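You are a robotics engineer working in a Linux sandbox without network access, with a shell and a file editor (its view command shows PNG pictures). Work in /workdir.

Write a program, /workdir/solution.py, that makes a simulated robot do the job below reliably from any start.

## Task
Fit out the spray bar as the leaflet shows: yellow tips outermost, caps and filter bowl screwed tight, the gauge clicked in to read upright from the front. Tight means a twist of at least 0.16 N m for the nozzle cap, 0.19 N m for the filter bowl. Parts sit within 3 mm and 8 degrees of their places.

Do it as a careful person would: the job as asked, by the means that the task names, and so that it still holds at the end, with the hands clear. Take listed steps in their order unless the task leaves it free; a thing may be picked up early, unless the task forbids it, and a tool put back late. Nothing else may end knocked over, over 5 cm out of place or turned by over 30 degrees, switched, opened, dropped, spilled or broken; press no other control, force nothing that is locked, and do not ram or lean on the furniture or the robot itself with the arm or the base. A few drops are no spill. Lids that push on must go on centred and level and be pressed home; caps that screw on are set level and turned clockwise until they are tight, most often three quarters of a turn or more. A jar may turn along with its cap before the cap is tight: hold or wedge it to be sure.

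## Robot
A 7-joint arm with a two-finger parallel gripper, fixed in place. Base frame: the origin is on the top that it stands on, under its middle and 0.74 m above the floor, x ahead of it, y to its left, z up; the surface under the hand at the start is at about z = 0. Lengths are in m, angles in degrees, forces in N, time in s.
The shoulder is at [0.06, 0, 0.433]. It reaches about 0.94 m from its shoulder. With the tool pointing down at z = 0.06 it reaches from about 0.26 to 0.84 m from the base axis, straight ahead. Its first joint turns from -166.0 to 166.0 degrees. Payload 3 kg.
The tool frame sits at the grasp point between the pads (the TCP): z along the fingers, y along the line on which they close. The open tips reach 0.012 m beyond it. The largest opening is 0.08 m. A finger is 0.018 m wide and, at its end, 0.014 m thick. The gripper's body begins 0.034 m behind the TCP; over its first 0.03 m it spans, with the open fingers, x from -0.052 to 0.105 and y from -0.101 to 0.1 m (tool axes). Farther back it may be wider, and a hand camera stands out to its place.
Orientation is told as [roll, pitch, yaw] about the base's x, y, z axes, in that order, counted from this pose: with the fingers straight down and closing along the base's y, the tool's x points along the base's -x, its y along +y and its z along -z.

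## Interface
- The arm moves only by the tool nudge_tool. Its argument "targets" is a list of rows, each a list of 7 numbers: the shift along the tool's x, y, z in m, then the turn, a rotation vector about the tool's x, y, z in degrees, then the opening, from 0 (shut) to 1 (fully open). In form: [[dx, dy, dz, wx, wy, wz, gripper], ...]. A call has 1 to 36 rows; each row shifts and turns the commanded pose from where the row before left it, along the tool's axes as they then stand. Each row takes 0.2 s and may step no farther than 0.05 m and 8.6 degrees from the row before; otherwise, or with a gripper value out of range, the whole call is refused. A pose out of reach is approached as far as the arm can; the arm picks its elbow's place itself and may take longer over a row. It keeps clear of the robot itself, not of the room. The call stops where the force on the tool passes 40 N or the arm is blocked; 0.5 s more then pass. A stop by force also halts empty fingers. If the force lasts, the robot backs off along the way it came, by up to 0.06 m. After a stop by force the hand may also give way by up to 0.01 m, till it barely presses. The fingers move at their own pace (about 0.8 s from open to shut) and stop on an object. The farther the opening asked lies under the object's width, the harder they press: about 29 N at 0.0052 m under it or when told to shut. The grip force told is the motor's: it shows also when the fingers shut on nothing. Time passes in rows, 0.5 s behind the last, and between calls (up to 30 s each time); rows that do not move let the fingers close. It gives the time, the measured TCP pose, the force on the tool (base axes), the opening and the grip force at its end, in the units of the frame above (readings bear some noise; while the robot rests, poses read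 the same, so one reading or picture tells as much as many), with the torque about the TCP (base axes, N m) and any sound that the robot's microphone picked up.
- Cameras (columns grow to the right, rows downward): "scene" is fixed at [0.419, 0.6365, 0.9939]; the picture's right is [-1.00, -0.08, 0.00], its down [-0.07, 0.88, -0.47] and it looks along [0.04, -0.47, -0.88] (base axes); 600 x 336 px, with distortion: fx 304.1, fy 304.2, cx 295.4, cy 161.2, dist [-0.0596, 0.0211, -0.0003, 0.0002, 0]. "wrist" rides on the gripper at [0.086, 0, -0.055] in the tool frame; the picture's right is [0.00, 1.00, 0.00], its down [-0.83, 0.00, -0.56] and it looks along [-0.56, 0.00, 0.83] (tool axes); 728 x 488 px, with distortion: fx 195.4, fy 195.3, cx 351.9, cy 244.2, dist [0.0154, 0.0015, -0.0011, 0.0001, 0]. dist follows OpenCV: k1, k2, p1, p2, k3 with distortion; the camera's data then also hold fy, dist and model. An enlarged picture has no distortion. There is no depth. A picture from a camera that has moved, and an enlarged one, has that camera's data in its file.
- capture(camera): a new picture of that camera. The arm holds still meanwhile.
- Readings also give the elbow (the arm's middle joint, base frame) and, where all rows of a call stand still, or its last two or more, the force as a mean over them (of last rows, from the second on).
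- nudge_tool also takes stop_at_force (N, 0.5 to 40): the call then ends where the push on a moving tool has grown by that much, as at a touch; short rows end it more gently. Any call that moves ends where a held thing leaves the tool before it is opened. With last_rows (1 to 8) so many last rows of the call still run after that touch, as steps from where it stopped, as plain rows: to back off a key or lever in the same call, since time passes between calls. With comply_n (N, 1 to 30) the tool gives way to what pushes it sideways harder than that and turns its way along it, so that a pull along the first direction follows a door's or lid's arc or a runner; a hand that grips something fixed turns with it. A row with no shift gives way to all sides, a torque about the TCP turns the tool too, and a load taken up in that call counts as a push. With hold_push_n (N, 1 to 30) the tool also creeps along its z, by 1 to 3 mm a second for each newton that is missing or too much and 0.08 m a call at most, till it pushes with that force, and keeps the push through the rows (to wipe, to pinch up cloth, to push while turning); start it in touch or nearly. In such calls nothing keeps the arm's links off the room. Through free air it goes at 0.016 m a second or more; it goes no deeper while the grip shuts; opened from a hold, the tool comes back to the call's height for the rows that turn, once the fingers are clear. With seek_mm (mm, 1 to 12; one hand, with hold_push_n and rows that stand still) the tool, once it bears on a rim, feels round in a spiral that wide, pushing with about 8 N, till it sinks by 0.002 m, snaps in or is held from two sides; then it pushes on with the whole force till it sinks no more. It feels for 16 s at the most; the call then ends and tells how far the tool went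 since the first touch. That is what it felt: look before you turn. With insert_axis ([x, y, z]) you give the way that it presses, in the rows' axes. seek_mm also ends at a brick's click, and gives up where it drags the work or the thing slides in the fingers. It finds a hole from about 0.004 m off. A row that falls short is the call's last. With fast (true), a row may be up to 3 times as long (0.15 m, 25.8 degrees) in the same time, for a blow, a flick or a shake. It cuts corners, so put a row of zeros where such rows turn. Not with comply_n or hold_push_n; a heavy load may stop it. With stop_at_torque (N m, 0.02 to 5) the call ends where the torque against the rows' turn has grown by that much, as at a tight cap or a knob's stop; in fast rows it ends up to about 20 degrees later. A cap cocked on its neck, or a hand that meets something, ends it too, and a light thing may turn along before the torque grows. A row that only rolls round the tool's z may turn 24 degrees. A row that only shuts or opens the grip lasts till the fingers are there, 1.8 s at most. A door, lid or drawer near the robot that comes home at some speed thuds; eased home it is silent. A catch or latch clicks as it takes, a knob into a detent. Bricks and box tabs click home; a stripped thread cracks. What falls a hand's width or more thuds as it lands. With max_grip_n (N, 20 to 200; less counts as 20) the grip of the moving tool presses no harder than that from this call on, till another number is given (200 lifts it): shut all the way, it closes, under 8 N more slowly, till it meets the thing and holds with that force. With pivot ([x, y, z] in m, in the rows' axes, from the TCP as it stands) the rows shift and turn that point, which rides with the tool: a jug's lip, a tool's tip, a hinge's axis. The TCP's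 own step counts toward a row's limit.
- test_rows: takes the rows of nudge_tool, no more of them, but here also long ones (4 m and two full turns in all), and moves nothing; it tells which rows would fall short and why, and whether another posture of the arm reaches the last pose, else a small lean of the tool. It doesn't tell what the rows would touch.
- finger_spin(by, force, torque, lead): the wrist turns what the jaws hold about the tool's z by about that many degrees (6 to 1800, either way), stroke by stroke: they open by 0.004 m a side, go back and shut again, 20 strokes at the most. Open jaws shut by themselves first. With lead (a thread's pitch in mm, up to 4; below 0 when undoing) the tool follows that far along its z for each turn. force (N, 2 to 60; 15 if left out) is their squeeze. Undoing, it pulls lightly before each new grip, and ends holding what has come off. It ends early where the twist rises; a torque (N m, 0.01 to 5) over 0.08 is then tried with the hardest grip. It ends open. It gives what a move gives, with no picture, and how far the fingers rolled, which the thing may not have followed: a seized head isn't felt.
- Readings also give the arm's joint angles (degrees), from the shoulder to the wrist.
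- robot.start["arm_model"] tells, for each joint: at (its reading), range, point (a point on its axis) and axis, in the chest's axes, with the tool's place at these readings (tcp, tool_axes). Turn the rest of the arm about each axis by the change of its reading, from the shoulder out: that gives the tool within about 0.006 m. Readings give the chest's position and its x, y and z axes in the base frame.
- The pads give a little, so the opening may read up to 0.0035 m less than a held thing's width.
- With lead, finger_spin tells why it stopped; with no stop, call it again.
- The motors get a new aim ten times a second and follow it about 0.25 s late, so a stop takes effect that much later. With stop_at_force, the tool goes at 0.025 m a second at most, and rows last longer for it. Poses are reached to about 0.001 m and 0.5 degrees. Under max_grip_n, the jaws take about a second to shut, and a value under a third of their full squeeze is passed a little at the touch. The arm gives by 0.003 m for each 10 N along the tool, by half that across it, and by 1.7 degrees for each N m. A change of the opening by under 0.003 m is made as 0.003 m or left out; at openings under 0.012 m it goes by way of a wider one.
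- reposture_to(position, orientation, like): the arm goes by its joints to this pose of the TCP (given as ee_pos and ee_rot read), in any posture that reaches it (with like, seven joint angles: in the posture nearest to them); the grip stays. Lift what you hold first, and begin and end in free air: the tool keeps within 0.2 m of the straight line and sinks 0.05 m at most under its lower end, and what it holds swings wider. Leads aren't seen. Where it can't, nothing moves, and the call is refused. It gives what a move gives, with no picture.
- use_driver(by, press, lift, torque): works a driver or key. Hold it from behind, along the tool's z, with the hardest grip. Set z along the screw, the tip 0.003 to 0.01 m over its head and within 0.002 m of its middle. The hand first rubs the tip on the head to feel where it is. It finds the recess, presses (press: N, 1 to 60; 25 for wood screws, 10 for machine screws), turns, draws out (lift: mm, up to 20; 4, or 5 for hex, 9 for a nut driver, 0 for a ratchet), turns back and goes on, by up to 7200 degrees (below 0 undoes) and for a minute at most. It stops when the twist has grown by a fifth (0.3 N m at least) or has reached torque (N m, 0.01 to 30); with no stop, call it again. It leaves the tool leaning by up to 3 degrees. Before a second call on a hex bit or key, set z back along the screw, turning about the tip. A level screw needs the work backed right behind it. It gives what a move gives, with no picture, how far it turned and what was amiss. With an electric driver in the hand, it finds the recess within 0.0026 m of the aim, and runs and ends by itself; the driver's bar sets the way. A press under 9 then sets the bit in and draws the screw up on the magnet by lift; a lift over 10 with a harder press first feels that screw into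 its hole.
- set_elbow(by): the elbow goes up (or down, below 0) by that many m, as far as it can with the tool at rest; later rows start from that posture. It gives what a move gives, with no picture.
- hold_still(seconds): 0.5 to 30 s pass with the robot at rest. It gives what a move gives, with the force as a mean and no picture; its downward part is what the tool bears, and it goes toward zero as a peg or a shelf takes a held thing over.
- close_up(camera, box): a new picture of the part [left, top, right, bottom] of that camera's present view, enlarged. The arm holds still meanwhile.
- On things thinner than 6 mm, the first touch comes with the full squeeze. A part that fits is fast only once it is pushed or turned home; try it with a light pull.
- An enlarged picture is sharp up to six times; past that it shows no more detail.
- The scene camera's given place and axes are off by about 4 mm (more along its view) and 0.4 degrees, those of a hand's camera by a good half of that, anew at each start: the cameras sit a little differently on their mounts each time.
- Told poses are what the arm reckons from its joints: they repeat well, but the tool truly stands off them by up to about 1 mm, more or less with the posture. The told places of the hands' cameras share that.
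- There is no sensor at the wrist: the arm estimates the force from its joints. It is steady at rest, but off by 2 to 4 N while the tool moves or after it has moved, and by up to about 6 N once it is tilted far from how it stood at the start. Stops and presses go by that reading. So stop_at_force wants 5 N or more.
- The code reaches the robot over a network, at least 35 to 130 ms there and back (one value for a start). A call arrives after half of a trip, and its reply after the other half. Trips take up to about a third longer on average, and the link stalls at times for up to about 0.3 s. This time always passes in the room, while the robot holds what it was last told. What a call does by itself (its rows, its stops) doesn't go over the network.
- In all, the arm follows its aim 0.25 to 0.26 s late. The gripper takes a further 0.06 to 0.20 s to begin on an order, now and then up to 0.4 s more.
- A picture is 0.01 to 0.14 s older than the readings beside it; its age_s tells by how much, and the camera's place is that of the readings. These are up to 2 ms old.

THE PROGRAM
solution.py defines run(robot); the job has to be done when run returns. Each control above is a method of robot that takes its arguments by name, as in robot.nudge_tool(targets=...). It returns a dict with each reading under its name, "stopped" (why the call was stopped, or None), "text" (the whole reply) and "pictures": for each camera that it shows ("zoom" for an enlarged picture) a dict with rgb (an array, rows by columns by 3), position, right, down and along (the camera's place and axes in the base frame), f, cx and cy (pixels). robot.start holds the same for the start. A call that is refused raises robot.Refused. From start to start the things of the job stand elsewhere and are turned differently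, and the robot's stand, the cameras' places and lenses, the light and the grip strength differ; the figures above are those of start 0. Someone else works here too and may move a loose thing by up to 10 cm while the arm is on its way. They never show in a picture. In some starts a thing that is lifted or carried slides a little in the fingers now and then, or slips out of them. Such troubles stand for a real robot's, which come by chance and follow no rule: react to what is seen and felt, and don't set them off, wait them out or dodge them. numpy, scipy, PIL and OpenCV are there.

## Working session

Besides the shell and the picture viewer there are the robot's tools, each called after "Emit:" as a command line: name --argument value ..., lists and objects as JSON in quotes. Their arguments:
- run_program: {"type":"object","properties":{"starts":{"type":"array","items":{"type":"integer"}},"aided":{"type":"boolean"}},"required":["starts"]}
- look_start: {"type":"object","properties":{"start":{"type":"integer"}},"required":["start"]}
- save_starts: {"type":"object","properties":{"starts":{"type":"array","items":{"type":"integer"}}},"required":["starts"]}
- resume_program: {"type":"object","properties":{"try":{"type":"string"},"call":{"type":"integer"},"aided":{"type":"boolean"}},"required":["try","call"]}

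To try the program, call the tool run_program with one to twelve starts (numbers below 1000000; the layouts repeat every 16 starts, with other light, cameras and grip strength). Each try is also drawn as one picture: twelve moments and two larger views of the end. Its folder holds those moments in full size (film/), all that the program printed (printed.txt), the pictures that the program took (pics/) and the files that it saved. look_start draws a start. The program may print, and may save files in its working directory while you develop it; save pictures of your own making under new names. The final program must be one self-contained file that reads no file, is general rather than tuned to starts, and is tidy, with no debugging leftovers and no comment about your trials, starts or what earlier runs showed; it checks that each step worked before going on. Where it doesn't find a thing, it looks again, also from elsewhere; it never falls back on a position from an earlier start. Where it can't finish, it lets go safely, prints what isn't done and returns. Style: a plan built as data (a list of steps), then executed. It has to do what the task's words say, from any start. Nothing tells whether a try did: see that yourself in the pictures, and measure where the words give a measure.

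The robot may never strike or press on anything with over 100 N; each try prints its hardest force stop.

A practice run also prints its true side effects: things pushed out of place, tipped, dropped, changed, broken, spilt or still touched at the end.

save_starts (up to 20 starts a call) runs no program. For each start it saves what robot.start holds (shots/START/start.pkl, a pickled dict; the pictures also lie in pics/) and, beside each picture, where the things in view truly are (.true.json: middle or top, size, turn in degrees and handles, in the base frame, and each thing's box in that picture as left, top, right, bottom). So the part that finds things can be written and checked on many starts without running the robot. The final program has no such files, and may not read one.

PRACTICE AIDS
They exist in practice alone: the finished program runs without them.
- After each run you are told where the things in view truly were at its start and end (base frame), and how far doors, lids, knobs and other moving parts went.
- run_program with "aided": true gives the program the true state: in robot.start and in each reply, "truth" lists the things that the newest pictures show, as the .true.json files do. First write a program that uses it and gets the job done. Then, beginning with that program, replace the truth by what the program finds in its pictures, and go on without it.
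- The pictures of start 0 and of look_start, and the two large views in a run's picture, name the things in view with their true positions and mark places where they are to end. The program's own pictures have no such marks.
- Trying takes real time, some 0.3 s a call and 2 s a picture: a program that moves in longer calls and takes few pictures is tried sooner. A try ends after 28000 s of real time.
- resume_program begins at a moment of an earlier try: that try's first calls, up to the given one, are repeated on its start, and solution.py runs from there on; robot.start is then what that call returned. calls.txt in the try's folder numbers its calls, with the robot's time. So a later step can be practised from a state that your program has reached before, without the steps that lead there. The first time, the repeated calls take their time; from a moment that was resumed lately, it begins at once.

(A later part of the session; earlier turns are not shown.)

```bash
cd /workdir && cat dev_common.py dev_wrap.py x_last.py sh.sh lg.sh vw.py
```

```text
import pickle as _pickle, time as _time
class Tap:
    """dev only: logs every call and keeps the pictures"""
    def __init__(s, robot):
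        s._r = robot; s.start = robot.start; s.Refused = robot.Refused; s.n = 0; s.f = open('log.txt', 'w', buffering=1)
    def note(s, *a): print('  #', *a, file=s.f)
    def __getattr__(s, name):
        def call(**kw):
            short = {k: (f'{len(v)} rows sum {np.round(np.sum(v, 0)[:6] * [1e3, 1e3, 1e3, 1, 1, 1], 1).tolist()} g {v[-1][6] * 80:.1f}' if k == 'targets' else np.round(v, 3).tolist() if isinstance(v, (list, float)) else v) for k, v in kw.items()}
            try: r = getattr(s._r, name)(**kw)
            except s.Refused as e:
                print('REFUSED', name, short, e, file=s.f); raise
            s.n += 1
            if name in ('capture', 'close_up'): print(s.n, name, file=s.f); s.truth = r.get('truth') or []
            elif name == 'test_rows': print(s.n, name, r['text'], file=s.f)
            elif name != 'hold_still' or kw['seconds'] > .5:
                extra = [l for l in r['text'].split('\n') if l.split(':')[0] not in r or l.startswith('stopped')]
                print(s.n, name, short, '->', r['time'], r['ee_pos'], r['ee_rot'], 'F', r['ft_force'], 'T', r['torque'], 'gap', r['finger_gap'], r['gripper_force'], r['stopped'] or '', extra or '',
                      {k: v for k, v in r.items() if k not in ('stopped', 'text', 'time', 'ee_pos', 'ee_rot', 'ft_force', 'torque', 'finger_gap', 'gripper_force', 'joint angles', 'elbow', 'chest position', 'chest axes', 'pictures', 'truth') and not k.startswith('joints allow')} or '',
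                      r['joint angles'] if name == 'reposture_to' else '', file=s.f)
            return r
        return call


# ======== dev only
_R = lambda x, n=1: np.round(np.asarray(x, float), n).tolist()
def _fmt(x):
    if isinstance(x, Pose): return f"P{_R(x.foot * 1e3)}" + ('' if x.axis[2] > .99999 else f"ax{_R(x.axis, 3)}")
    if isinstance(x, Way): return f"Way(at {_R(x.goal.origin * 1e3)} h{x.heading % 360:.0f} l{np.degrees(np.arctan2(-x.goal.axes[2, 0], -x.goal.axes[2, 2])):.0f} hov{_R(x.hover * 1e3, 0)} c{x.cost:.2f} q{_R(x.posture, 0)})"
    if isinstance(x, Frame): return f"F{_R(x.origin * 1e3)} h{(bearing(x.axes[:, 1]) - 90) % 360:.1f}"
    if isinstance(x, Thing): return x.kind.name + _fmt(x.pose)
    if isinstance(x, Kind): return x.name
    if isinstance(x, Shape): return 'S' + x.channel
    if isinstance(x, (tuple, list)): return '(' + ' '.join(map(_fmt, x)) + ')'
    if isinstance(x, np.ndarray): return str(_R(x, 3))
    if isinstance(x, (float, np.floating)): return f'{x:.3g}'
    if isinstance(x, View): return 'view'
    if callable(x): return 'fn'
    return str(x)
_T = {}
def _true(c):
    L = _T['tap'].truth
    L = L.get('things', []) if isinstance(L, dict) else L
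    L = [t for t in L if 'centre' in t]
    if not L: return ''
    t = min(L, key=lambda t: np.linalg.norm(t['centre'] - c))
    return f" TRUE {t['name'].split()[-1]} d{_R((t['centre'] - c) * 1e3)} tilt {t.get('tilt')} yaw {t.get('yaw')}" if np.linalg.norm(t['centre'] - c) < .03 else ' TRUE none'
def _wrap(cls, name, enter=False, after=None):
    f = getattr(cls, name)
    def g(self, *a, **k):
        if enter: _T['tap'].note('>', name, _fmt(a))
        t = _time.process_time()
        try: r = f(self, *a, **k)
        except Trouble as e:
            if not getattr(e, 'said', 0): _T['tap'].note('!! TROUBLE in', name, e); e.said = 1
            raise
        if after: _T['tap'].note(name, after(self, r, *a))
        elif not enter: _T['tap'].note(name, _fmt(a), '->', _fmt(r), f'{_time.process_time() - t:.1f}s' if _time.process_time() - t > 1 else '')
        return r
    setattr(cls, name, g)
_look = Arm.look
def _look2(self, point=None, width=None):
    import sys
    keep = self.picture; got = []
    self.picture = lambda *a: got.append(keep(*a)) or got[0]
    try: v = _look(self, point, width)
    finally: del self.picture
    pic = dict(got[0]); pic['jpg'] = cv2.imencode('.jpg', pic.pop('rgb'), [cv2.IMWRITE_JPEG_QUALITY, 97, cv2.IMWRITE_JPEG_SAMPLING_FACTOR, cv2.IMWRITE_JPEG_SAMPLING_FACTOR_444])[1]
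    _pickle.dump(dict(name=sys._getframe(1).f_code.co_name, pic=pic, camera=v.camera.__dict__, tool=v.tool.__dict__, gap=self.gap, point=point, call=_T['tap'].n, truth=_T['tap'].truth), _T['views']); _T['views'].flush()
    return v
Arm.look = _look2
_fit = Shape.fit
def _fit2(self, pose, view, *a, **k):
    r = _fit(self, pose, view, *a, **k)
    _pickle.dump(dict(fit=_T['tap'].n, shape=(self.channel, np.c_[self.r * 1e3, self.z * 1e3, np.r_[0, self.coloured]], self.contrast, self.flanks), start=pose.__dict__, pose=r[0].__dict__, q=r[1]), _T['views'])
    return r
Shape.fit = _fit2
for _n in ('fit', 'take', 'put', 'set_down', 'lower', 'look_at', 'screw', 'recover'): _wrap(Fitter, _n, True)
for _n in ('choose', 'way_to_socket', 'seat', 'sight_sockets'): _wrap(Fitter, _n)
_wrap(Fitter, 'measure', after=lambda s, r, sh, p, *a: _fmt(sh) + _fmt(p) + '->' + _fmt(r[:2]) + _true(r[0].at(sh.height / 2)))
def _likes(cls):
    f = cls.likeness
    def g(self, pose, view):
        r = _T['like'] = f(self, pose, view); _T['pose'] = pose; return r
    cls.likeness = g
_likes(Shape); _likes(Dial)
_wrap(Fitter, 'measure_load', after=lambda s, r: f"like {_T['like']:.2f} d{_R((_T['pose'].inner(s.arm.tool).foot - s.load.held.foot) * 1e3)} " + _fmt(s.load.held) + f' lean {upright_lean(s.load.held):.1f} tilt {angle_between(s.load.held.outer(s.arm.tool).axis, UP):.1f}' + _true(s.load.held.outer(s.arm.tool).at(s.load.kind.shape.height / 2)) + (f' needle {bearing(s.arm.tool.axes @ s.load.needle) - bearing(s.bench.bar.axes[:, 0]):.1f}' if s.load.needle is not None else ''))
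_wrap(Bench, 'identify', after=lambda s, r, k, *a: k.name + _fmt(r))
_wrap(Bench, 'notice', after=lambda s, r, *a: ' '.join(str(sum(t.kind is k for t in s.loose)) for k in KINDS))
_wrap(Bench, 'align_bar', after=lambda s, r, S: _fmt(s.bar) + str([(n, _R(s.bar.inner(p) * 1e3 - (SOCKETS[n][0] * 1e3, 0, SOCKETS[n][3][1] * 1e3))) for n, p in S]))
def _dump(s, r):
    b = s.bench
    _pickle.dump(dict(start={k: v for k, v in _T['tap'].start.items() if k != 'truth'}, tint=b.tint, bar=b.bar.__dict__, boxes=[(x.frame.__dict__, x.low, x.high) for x in (b.top, b.tray, *b.leaflet)],
                      loose=[(t.kind.name, t.pose.__dict__) for t in b.loose], stands=[(c.pose.__dict__, c.radius, c.height) for c in b.stands]), open('bench.pkl', 'wb'))
    return _fmt(b.loose) + ' mount ' + str(_R(s.arm.mount.origin * 1e3, 2))
_wrap(Fitter, 'survey', after=_dump)
_run = run
def run(robot):
    _T['tap'] = Tap(robot); _T['views'] = open('views.pkl', 'wb')
    try: _run(_T['tap'])
    finally: _T['views'].close()
PLAN[:] = [PLAN[-1]] + PLAN[-3:-1]
#!/bin/sh
# sh.sh run [from-pattern] : notes and nudges, short
./lg.sh "$1" | grep -v identify | awk -v p="${2:-.}" '$0~p{f=1} f' | grep -v -E '^[0-9]+ R' | sed -e 's/stopped in row.*/STOP/' -e 's/ T \[[^]]*\]//' -e 's/{mean force[^]]*\]//' -e 's/0\.0 0\.0 0\.0\]/]/' | cut -c1-210
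#!/bin/sh
# compact view of a log: lg.sh rundir
grep -v -E '^[0-9]+ (close_up|capture)' "$1/log.txt" | sed -e "s/{'position.*} ->/->/" -e "s/'targets': //" -e "s/nudge_tool/n/" -e 's/reposture_to/R/' -e 's/, / /g' -e 's/ rows sum//' -e "s/'//g"
"""viewer: vw.py rundir call [call ...] -> v/a.png ; list: vw.py rundir"""
import sys, pickle, numpy as np, cv2
from lib import *
def load(run):
    out=[]
    with open(run+'/views.pkl','rb') as f:
        while True:
            try: out.append(pickle.load(f))
            except EOFError: break
    return out
def mkview(d):
    pic=dict(d['pic']); pic['rgb']=cv2.imdecode(pic.pop('jpg'),cv2.IMREAD_COLOR)
    tool=Frame(**d['tool'])
    v=View(pic,Frame(**d['camera']),[Box(tool@b.frame,b.low,b.high) for b in finger_boxes(d['gap'])+HAND_BODY[:1]]); v.tool=tool; v.rgb=pic['rgb']; v.call=d['call']; v.name=d['name']; v.gap=d['gap']
    return v
def views_of(run):
    return {d['call']:d for d in load(run) if 'pic' in d}
def draw(v,pairs,img=None,scale=1):
    img=v.rgb.copy() if img is None else img
    for shape,pose,col in pairs:
        p=shape.contour(pose,v)[0]
        for x,y in v.project(p): cv2.circle(img,(int(round(x*16)),int(round(y*16))),14,col,-1,cv2.LINE_AA,4)
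    return img
def sheet(imgs,cols=3,size=(546,366),out='v/a.png'):
    imgs=[cv2.resize(i,size,interpolation=cv2.INTER_AREA) for i in imgs]
    cols=min(cols,len(imgs))
    while len(imgs)%cols: imgs.append(np.zeros_like(imgs[0]))
    cv2.imwrite(out,np.vstack([np.hstack(imgs[k:k+cols]) for k in range(0,len(imgs),cols)])[...,::-1])
if __name__=='__main__':
    D=load(sys.argv[1]); args=[a for a in sys.argv[2:] if not a.startswith('-')]
    if not args:
        print(' '.join(f"{d['call']}:{d['name'][:9]}" for d in D if 'pic' in d and d['name']!='find_new')); sys.exit()
    imgs=[]
    for c in map(int,args):
        d=min((d for d in D if 'pic' in d),key=lambda d:abs(d['call']-c)); v=mkview(d)
        fits=[f for f in D if f.get('fit')==d['call']]
        img=v.rgb.copy()
        if '-g' in sys.argv: img=(255*(img/255.)**.55).astype(np.uint8)
        if fits and '-n' not in sys.argv:
            f=max(fits,key=lambda f:f['q']); img=draw(v,[(Shape(*f['shape']),Pose(**f['pose']),(255,0,255))],img)
        cv2.putText(img,f"{d['call']} {d['name']}"+(f" q{max(f['q'] for f in fits):.2f}" if fits else ''),(5,22),0,.75,(255,255,255),2)
        imgs.append(img)
    sheet(imgs,*((2,(728,488)) if len(imgs)<=4 and '-s' not in sys.argv else (3,(485,325))))
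```

```bash
cd /workdir && ./sh.sh runs/020_start0 '^23[0-9]' | cut -c1-220 | head -90; ls runs; cat v/layouts.txt | head -60
```

```text
231 n {1 [0.0 0.0 0.0 ] g 57.8} -> 278.0 [0.3021 0.3216 0.1155] [-0.2 59.2 49.8] F [1.2 2.5 -2.3] gap 0.058 0.0   } 
  # notice 4 4 2 2 4 0 0 1
  # measure SpaleP[303.1 323.8 -0.2]->(P[302.8 323.6 2.0] 1) TRUE none
238 n {1 [0.3 0.1 -2.2 ] g 57.8} -> 285.2 [0.3032 0.3233 0.1176] [-0.1 -0.1 50.0] F [-0.2 2.0 -0.6] gap 0.058 0.0    
239 n {7 [0.0 0.0 68.2 ] g 57.8 stop_at_force: 10} -> 288.6 [0.303 0.3234 0.0496] [-0.2 -0.1 50.0] F [-1.7 3.1 2.1] gap 0.058 0.2    
240 n {2 [0.0 0.0 4.0 ] g 57.8 stop_at_force: 10} -> 289.6 [0.3028 0.3231 0.0457] [-0.2 -0.1 50.0] F [-0.5 3.8 2.0] gap 0.058 0.1    
  # measure SpaleP[302.8 323.6 2.0]->(P[302.7 323.8 1.3] 0.974) TRUE none
243 n {1 [-0.1 0.3 0.6 ] g 57.8 stop_at_force: 10} -> 291.8 [0.3028 0.3241 0.0448] [-0.2 -0.1 50.0] F [-1.0 3.5 2.1] gap 0.058 0.0    
244 n {1 [0.0 0.0 0.0 ] g 0.0} -> 293.7 [0.3029 0.3238 0.045] [-0.2 -0.1 50.0] F [-1.1 3.4 1.8] gap 0.0424 28.9   } 
245 n {1 [0.0 0.0 -2.5 ] g 0.0} -> 294.5 [0.3028 0.3235 0.0474] [-0.2 -0.1 50.0] F [-0.5 3.6 1.1] gap 0.0424 28.7    
246 n {4 [0.0 0.0 -68.2 ] g 0.0} -> 295.8 [0.303 0.3235 0.1157] [0.2 -0.1 49.9] F [-2.5 1.6 0.2] gap 0.0315 0.0 STOP
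  # !! TROUBLE in take the arm was stopped (STOP
  # > recover (the arm was stopped (STOP
  # way_to_socket (neck) -> Way(at [523.4 97.7 90.5] h10 l0 hov[30.0 5.0 69.0] c0.03 q[12.0 23.0 -0.0 136.0 -0.0 21.0 2.0]) 
  # > put (neck Way(at [523.4 97.7 90.5] h10 l0 hov[30.0 5.0 69.0] c0.03 q[12.0 23.0 -0.0 136.0 -0.0 21.0 2.0]))
  # !! TROUBLE in put the filter bowl slipped out of the fingers
  # > recover (the filter bowl slipped out of the fingers)
  # > look_at ([0.498 0.208 0.174] 0.22)
249 n {1 [0.0 0.0 0.0 ] g 80.0} -> 301.1 [0.4986 0.2082 0.2198] [0.2 15.1 25.6] F [-1.4 0.4 -1.3] gap 0.0801 0.0   } 
  # notice 4 4 2 2 4 0 0 1
  # choose (filter bowl neck) -> (filter bowlP[316.0 309.9 23.8]ax[0.764 -0.644 -0.047] Way(at [347.9 282.9 24.8] h140 l32 hov[0.0 0.0 59.0] c0.47 q[-9.0 40.0 39.0 144.0 17.0 18.0 -131.0])) 
  # > take (filter bowlP[316.0 309.9 23.8]ax[0.764 -0.644 -0.047] Way(at [347.9 282.9 24.8] h140 l32 hov[0.0 0.0 59.0] c0.47 q[-9.0 40.0 39.0 144.0 17.0 18.0 -131.0]))
254 n {1 [0.0 0.0 0.0 ] g 57.8} -> 305.8 [0.4987 0.2082 0.2198] [0.2 15.1 25.6] F [-1.3 0.5 -1.3] gap 0.058 0.1   } 
  # notice 4 4 2 2 4 0 0 1
  # measure SpaleP[316.0 309.9 23.8]ax[0.764 -0.644 -0.047]->(P[315.5 307.8 24.1]ax[0.763 -0.645 -0.043] 0.671) TRUE bowl d[-1.8 1.9 0.2] tilt 93 yaw 51.0
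261 n {1 [0.5 1.9 -0.9 ] g 57.8} -> 314.4 [0.348 0.2804 0.0844] [0.0 -31.8 140.0] F [-0.6 3.2 1.5] gap 0.058 0.0    
262 n {6 [29.1 0.0 46.5 ] g 57.8 stop_at_force: 10} -> 317.2 [0.3472 0.2806 0.0294] [0.0 -31.8 140.0] F [-1.9 1.5 2.4] gap 0.058 0.0    
263 n {1 [2.1 0.0 3.4 ] g 57.8 stop_at_force: 10} -> 318.1 [0.3469 0.2808 0.0252] [0.0 -31.8 140.0] F [-1.9 0.3 2.5] gap 0.058 0.1    
  # measure SpaleP[315.5 307.8 24.1]ax[0.763 -0.645 -0.043]->(P[315.9 309.8 24.3]ax[0.735 -0.677 -0.045] 0.385) TRUE bowl d[-1.3 0.9 0.1] tilt 93 yaw 51.0
266 n {1 [0.0 0.0 0.0 ] g 57.8} -> 320.4 [0.3469 0.2807 0.0253] [0.0 -31.8 140.0] F [-1.9 0.3 2.4] gap 0.058 0.0   } 
267 n {1 [-1.9 0.0 -3.0 ] g 57.8} -> 321.2 [0.3471 0.2805 0.0292] [0.0 -31.8 140.0] F [-0.5 0.3 1.0] gap 0.058 0.1    
268 n {3 [-29.1 0.0 -46.5 ] g 57.8} -> 322.4 [0.3473 0.2809 0.0832] [-0.1 -31.7 139.9] F [-1.4 1.0 0.2] gap 0.058 0.0    
  # !! TROUBLE in take the filter bowl is no longer where it was
  # > recover (the filter bowl is no longer where it was)
  # > look_at ([0.347 0.281 0.083] 0.22)
271 n {1 [0.0 0.0 0.0 ] g 80.0} -> 328.3 [0.3479 0.2807 0.2204] [0.0 14.9 44.5] F [-1.8 2.8 -0.8] gap 0.0801 0.1   } 
  # notice 4 4 2 2 4 0 0 1
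  # choose (filter bowl neck) -> (filter bowlP[315.1 310.8 24.4]ax[0.762 -0.646 -0.039] Way(at [346.9 283.8 25.8] h140 l32 hov[0.0 0.0 58.0] c0.47 q[-9.0 40.0 40.0 144.0 17.0 18.0 -130.0])) 
  # > take (filter bowlP[315.1 310.8 24.4]ax[0.762 -0.646 -0.039] Way(at [346.9 283.8 25.8] h140 l32 hov[0.0 0.0 58.0] c0.47 q[-9.0 40.0 40.0 144.0 17.0 18.0 -130.0]))
276 n {1 [0.0 0.0 0.0 ] g 57.8} -> 333.1 [0.3479 0.2807 0.2204] [0.0 14.9 44.5] F [-1.8 2.8 -0.8] gap 0.058 0.2   } 
  # notice 4 4 2 2 4 0 0 1
  # measure SpaleP[315.1 310.8 24.4]ax[0.762 -0.646 -0.039]->(P[315.5 307.9 24.1]ax[0.763 -0.645 -0.044] 0.684) TRUE bowl d[-1.8 1.8 0.2] tilt 93 yaw 51.0
283 n {1 [2.2 1.9 -0.7 -0.1 0.0 -0.1] g 57.8} -> 341.4 [0.3477 0.2809 0.0836] [0.4 -32.0 139.6] F [-1.8 1.6 -0.9] gap 0.058 0.0    
284 n {6 [28.6 0.0 45.7 ] g 57.8 stop_at_force: 10} -> 344.2 [0.3478 0.2807 0.0289] [0.4 -32.0 139.6] F [-2.8 0.2 2.0] gap 0.058 0.1    
285 n {1 [2.1 0.0 3.4 ] g 57.8 stop_at_force: 10} -> 345.0 [0.3478 0.2808 0.0251] [0.4 -32.0 139.6] F [-2.1 1.8 1.4] gap 0.058 0.0    
  # measure SpaleP[315.5 307.9 24.1]ax[0.763 -0.645 -0.044]->(P[317.8 307.1 24.9]ax[0.772 -0.633 -0.053] 0.308) TRUE bowl d[-4.4 2.2 -0.3] tilt 93 yaw 51.0
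288 n {1 [0.0 0.0 0.0 ] g 57.8} -> 347.2 [0.3478 0.2808 0.0253] [0.4 -32.0 139.6] F [-2.2 1.9 1.5] gap 0.058 0.3   } 
289 n {1 [-2.4 0.0 -3.8 ] g 57.8} -> 348.0 [0.3476 0.2808 0.0298] [0.4 -32.0 139.6] F [-1.6 1.8 -1.1] gap 0.058 0.1    
290 n {3 [-28.6 0.0 -45.7 ] g 57.8} -> 349.3 [0.3479 0.2799 0.0835] [0.3 -31.9 139.5] F [-2.6 1.8 0.0] gap 0.058 0.2    
  # !! TROUBLE in take the filter bowl is no longer where it was
  # > recover (the filter bowl is no longer where it was)
  # > look_at ([0.348 0.28 0.084] 0.22)
293 n {1 [0.0 0.0 0.0 ] g 80.0} -> 355.1 [0.3482 0.2794 0.2201] [0.0 14.9 44.2] F [-1.5 2.4 -1.2] gap 0.0801 0.0   } 
  # notice 4 4 2 2 4 0 0 1
  # choose (filter bowl neck) -> (filter bowlP[315.0 310.8 24.5]ax[0.762 -0.647 -0.039] Way(at [346.2 284.4 26.2] h140 l16 hov[0.0 0.0 58.0] c0.38 q[10.0 32.0 27.0 148.0 11.0 7.0 -116.0])) 
  # > take (filter bowlP[315.0 310.8 24.5]ax[0.762 -0.647 -0.039] Way(at [346.2 284.4 26.2] h140 l16 hov[0.0 0.0 58.0] c0.38 q[10.0 32.0 27.0 148.0 11.0 7.0 -116.0]))
298 n {1 [0.0 0.0 0.0 ] g 57.8} -> 359.7 [0.3482 0.2794 0.22] [0.0 14.9 44.2] F [-1.6 2.4 -1.1] gap 0.058 0.0   } 
  # notice 4 4 2 2 4 0 0 1
  # measure SpaleP[315.0 310.8 24.5]ax[0.762 -0.647 -0.039]->(P[315.0 308.8 24.7]ax[0.763 -0.645 -0.031] 0.935) TRUE bowl d[-1.3 0.9 -0.7] tilt 93 yaw 51.0
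304 n {1 [1.2 1.5 -0.9 -0.0 0.0 -0.1] g 57.8} -> 366.9 [0.3467 0.2826 0.0849] [0.0 -15.8 139.7] F [-0.8 1.9 0.8] gap 0.058 0.0    
305 n {6 [14.9 0.0 51.8 ] g 57.8 stop_at_force: 10} -> 369.7 [0.3465 0.2817 0.0312] [0.0 -15.8 139.7] F [0.4 1.5 2.6] gap 0.058 0.1    
306 n {1 [1.1 0.0 3.8 ] g 57.8 stop_at_force: 10} -> 370.5 [0.3465 0.2816 0.0263] [0.0 -15.9 139.7] F [-0.1 1.7 3.4] gap 0.058 0.2    
  # measure SpaleP[315.0 308.8 24.7]ax[0.763 -0.645 -0.031]->(P[315.3 308.3 24.7]ax[0.761 -0.647 -0.048] 0.6) TRUE bowl d[-1.5 1.4 -0.3] tilt 93 yaw 51.0
309 n {1 [0.0 0.0 0.0 ] g 0.0} -> 373.6 [0.3467 0.2817 0.0265] [0.0 -15.9 139.7] F [-0.1 1.7 3.6] gap 0.0411 28.8   } 
310 n {1 [-1.0 0.0 -3.3 ] g 0.0} -> 374.4 [0.3468 0.2819 0.0307] [-0.1 -15.8 139.7] F [-0.2 2.1 1.0] gap 0.0411 29.6    
311 n {3 [-14.9 0.0 -51.8 ] g 0.0} -> 375.7 [0.3462 0.2817 0.0841] [0.0 -15.8 139.7] F [-2.1 0.6 -1.1] gap 0.0411 29.0    
  # measure_load like 0.83 d[-0.0 1.1 -0.1] P[-39.2 -0.4 18.4]ax[0.947 0.011 -0.321] lean -71.3 tilt 87.1 TRUE bowl d[-1.0 0.2 1.5] tilt 92 yaw 49.0
  # way_to_socket (neck) -> None 
  # > set_down ()
  # > lower (Way(at [341.6 342.0 47.2] h50 l-61 hov[0.0 0.0 72.0] c0.00 q[50.0 51.0 0.0 95.0 0.0 96.0 0.0]) [0.34 0.34 0.0])
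  # measure_load like 0.90 d[-0.2 0.2 0.7] P[-39.2 -0.4 18.4]ax[0.947 0.011 -0.321] lean -71.3 tilt 10.0 TRUE bowl d[1.1 0.9 0.6] tilt 15 yaw -53.0
318 n {7 [-57.9 0.0 31.7 ] g 0.0 stop_at_force: 10} -> 386.9 [0.3421 0.342 0.0531] [0.5 61.3 50.3] F [-0.3 2.3 1.0] gap 0.0411 28.9    
319 n {4 [-6.1 0.0 3.4 ] g 0.0 stop_at_force: 6} -> 388.6 [0.342 0.3418 0.048] [0.5 61.4 50.3] F [-0.9 1.6 5.0] gap 0.0411 29.0    
320 n {1 [0.0 0.0 0.0 ] g 57.8} -> 390.0 [0.3419 0.3417 0.048] [0.5 61.3 50.3] F [-0.8 1.9 1.2] gap 0.058 0.0   } 
321 n {1 [4.6 0.0 -2.5 ] g 57.8} -> 390.9 [0.3421 0.342 0.0522] [0.5 61.3 50.3] F [-0.3 1.8 0.3] gap 0.058 0.1    
322 n {4 [57.9 0.3 -31.6 ] g 57.8} -> 392.3 [0.3415 0.3416 0.1173] [0.5 61.3 50.3] F [0.2 2.2 -2.3] gap 0.058 0.1    
323 n {1 [1.5 -0.2 -1.4 0.0 0.1 0.0] g 57.8} -> 393.1 [0.3424 0.3429 0.1201] [0.5 61.3 50.3] F [0.4 2.8 -2.2] gap 0.058 0.2    
324 n {1 [-0.2 -0.4 1.4 0.0 0.1 0.0] g 57.8} -> 394.0 [0.3418 0.3415 0.1189] [0.5 61.3 50.3] F [1.2 3.7 -1.5] gap 0.058 0.0    
  # notice 4 4 2 2 4 0 0 1
  # !! TROUBLE in fit the filter bowl could not be gripped the right way
002_start1
003_start5
004_start0
005_start7
006_start0
006_start1
007_start0
007_start16
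007_start32
007_start48
008_start0
008_start1
008_start2
008_start3
008_start4
008_start5
008_start6
008_start7
009_start0
010_start0
011_start0
012_start0
013_start0
014_start0
015_start0
016_start0
017_start0
018_start0
019_start0
020_start0
start 0 16 seals [[0.687, 0.286], [0.655, 0.254], [0.623, 0.222], [0.591, 0.19]] [-135.0]
   base in bench [ 0.62  -0.284]
    blue spray tip     [0.196, -0.266, 0.011] r=0.33 bench [0.67  0.043] [0.021, 0.021, 0.022] 174.0 0 
    blue spray tip     [0.175, -0.215, 0.011] r=0.28 bench [ 0.648 -0.008] [0.021, 0.021, 0.022] -165.0 0 
    filter element     [0.548, 0.387, 0.028] r=0.67 bench [-0.041 -0.17 ] [0.026, 0.026, 0.056] -129.0 0 
    nozzle cap         [0.24, -0.226, 0.014] r=0.33 bench [0.61  0.046] [0.034, 0.034, 0.028] -151.0 0 
    nozzle cap         [0.14, -0.313, 0.014] r=0.34 bench [0.742 0.037] [0.034, 0.034, 0.028] -141.0 0 
    nozzle cap         [0.372, -0.352, 0.014] r=0.51 bench [0.606 0.228] [0.034, 0.034, 0.028] -138.0 0 
    nozzle cap         [0.294, -0.308, 0.014] r=0.43 bench [0.63  0.142] [0.034, 0.034, 0.028] 63.0 0 
    nozzle strainer    [0.378, 0.166, 0.022] r=0.41 bench [ 0.235 -0.134] [0.021, 0.021, 0.043] 48.0 0 
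    nozzle strainer    [0.605, 0.024, 0.022] r=0.61 bench [0.175 0.127] [0.021, 0.021, 0.043] 160.0 0 
    nozzle strainer    [0.388, 0.233, 0.022] r=0.45 bench [ 0.181 -0.174] [0.021, 0.021, 0.043] 172.0 0 
    nozzle strainer    [0.829, 0.14, 0.022] r=0.84 bench [-0.065  0.204] [0.021, 0.021, 0.043] 47.0 0 
    yellow spray tip   [0.056, -0.241, 0.011] r=0.25 bench [ 0.751 -0.074] [0.021, 0.021, 0.022] -132.0 0 
start 1 16 seals [[0.787, -0.284], [0.742, -0.284], [0.697, -0.284], [0.652, -0.284]] [180.0]
   base in bench [ 0.72  -0.284]
    blue spray tip     [-0.067, -0.384, 0.011] r=0.39 bench [0.786 0.1  ] [0.021, 0.021, 0.022] -167.0 0 
    blue spray tip     [0.123, -0.223, 0.011] r=0.25 bench [ 0.596 -0.061] [0.021, 0.021, 0.022] -152.0 0 
    filter element     [0.602, -0.348, 0.028] r=0.70 bench [0.118 0.064] [0.026, 0.026, 0.056] -172.0 0 
    nozzle cap         [0.178, -0.47, 0.014] r=0.50 bench [0.542 0.186] [0.034, 0.034, 0.028] -168.0 0 
    nozzle cap         [-0.008, -0.317, 0.014] r=0.32 bench [0.728 0.033] [0.034, 0.034, 0.028] 74.0 0 
    nozzle cap         [0.105, -0.325, 0.014] r=0.34 bench [0.614 0.041] [0.034, 0.034, 0.028] -168.0 0 
    nozzle strainer    [0.747, -0.488, 0.022] r=0.89 bench [-0.027  0.204] [0.021, 0.021, 0.043] -161.0 0 
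    nozzle strainer    [0.733, -0.197, 0.022] r=0.76 bench [-0.013 -0.087] [0.021, 0.021, 0.043] -104.0 0 
    nozzle strainer    [0.565, -0.183, 0.022] r=0.59 bench [ 0.155 -0.101] [0.021, 0.021, 0.043] -172.0 0 
    nozzle strainer    [0.321, -0.205, 0.022] r=0.38 bench [ 0.398 -0.079] [0.021, 0.021, 0.043] 72.0 0 
    yellow spray tip   [0.146, -0.166, 0.011] r=0.22 bench [ 0.574 -0.118] [0.021, 0.021, 0.022] -109.0 0 
    yellow spray tip   [0.093, -0.4, 0.011] r=0.41 bench [0.626 0.116] [0.021, 0.021, 0.022] 179.0 0 
start 2 15 seals [] []
    blue spray tip     [0.144, -0.17, 0.011] r=0.22 bench [0. 0.] [0.021, 0.021, 0.022] -87.0 0 
    blue spray tip     [0.387, 0.111, 0.011] r=0.40 bench [0. 0.] [0.021, 0.021, 0.022] -71.0 0 
    filter bowl        [0.193, 0.517, 0.023] r=0.55 bench [0. 0.] [0.047, 0.047, 0.061] -121.0 93 
    filter element     [0.396, 0.303, 0.028] r=0.50 bench [0. 0.] [0.026, 0.026, 0.056] -81.0 0 
    nozzle cap         [0.461, -0.003, 0.014] r=0.46 bench [0. 0.] [0.034, 0.034, 0.028] -86.0 0 
    nozzle cap         [0.209, -0.103, 0.014] r=0.23 bench [0. 0.] [0.034, 0.034, 0.028] -92.0 0 
    nozzle cap         [0.337, 0.02, 0.014] r=0.34 bench [0. 0.] [0.034, 0.034, 0.028] -60.0 0 
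    nozzle cap         [0.345, -0.087, 0.014] r=0.36 bench [0. 0.] [0.034, 0.034, 0.028] -72.0 0 
    nozzle strainer    [0.431, 0.41, 0.022] r=0.59 bench [0. 0.] [0.021, 0.021, 0.043] 102.0 0 
    nozzle strainer    [0.391, 0.467, 0.022] r=0.61 bench [0. 0.] [0.021, 0.021, 0.043] -6.0 0 
    nozzle strainer    [0.202, 0.737, 0.022] r=0.76 bench [0. 0.] [0.021, 0.021, 0.043] 171.0 0 
    nozzle strainer    [0.222, 0.278, 0.022] r=0.36 bench [0. 0.] [0.021, 0.021, 0.043] 155.0 0 
    pressure gauge     [0.19, 0.125, 0.031] r=0.23 bench [0. 0.] [0.05, 0.05, 0.048] -90.0 0 
    yellow spray tip   [0.155, 0.063, 0.011] r=0.17 bench [0. 0.] [0.021, 0.021, 0.022] -98.0 0 
    yellow spray tip   [0.26, -0.07, 0.011] r=0.27 bench [0. 0.] [0.021, 0.021, 0.022] -80.0 0 
start 3 16 seals [[0.742, -0.284], [0.697, -0.284], [0.652, -0.284]] [180.0]
   base in bench [ 0.697 -0.284]
    blue spray tip     [-0.06, -0.257, 0.011] r=0.26 bench [ 0.757 -0.027] [0.021, 0.021, 0.022] -176.0 0 
    blue spray tip     [0.166, -0.206, 0.011] r=0.26 bench [ 0.531 -0.078] [0.021, 0.021, 0.022] -158.0 0 
    filter element     [0.875, -0.185, 0.028] r=0.89 bench [-0.178 -0.099] [0.026, 0.026, 0.056] -18.0 0 
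    nozzle cap         [0.075, -0.215, 0.014] r=0.23 bench [ 0.622 -0.069] [0.034, 0.034, 0.028] -164.0 0 
    nozzle cap         [-0.001, -0.325, 0.014] r=0.33 bench [0.698 0.041] [0.034, 0.034, 0.028] 168.0 0 
    nozzle cap         [0.124, -0.389, 0.014] r=0.41 bench [0.573 0.105] [0.034, 0.034, 0.028] -10.0 0 
    nozzle cap         [0.064, -0.318, 0.014] r=0.32 bench [0.633 0.034] [0.034, 0.034, 0.028] -15.0 0 
    nozzle strainer    [0.817, -0.384, 0.022] r=0.90 bench [-0.12  0.1 ] [0.021, 0.021, 0.043] 32.0 0 
    nozzle strainer    [0.701, -0.162, 0.022] r=0.72 bench [-0.004 -0.122] [0.021, 0.021, 0.043] -108.0 0 
    nozzle strainer    [0.446, -0.413, 0.022] r=0.61 bench [0.251 0.129] [0.021, 0.021, 0.043] 14.0 0 
    nozzle strainer    [0.552, -0.395, 0.022] r=0.68 bench [0.145 0.111] [0.021, 0.021, 0.043] -100.0 0 
    yellow spray tip   [0.125, -0.167, 0.011] r=0.21 bench [ 0.572 -0.117] [0.021, 0.021, 0.022] -180.0 0 
    yellow spray tip   [0.023, -0.238, 0.011] r=0.24 bench [ 0.674 -0.046] [0.021, 0.021, 0.022] -178.0 0 
start 4 16 seals [[0.284, 0.442], [0.284, 0.397], [0.284, 0.353]] [-90.0]
```

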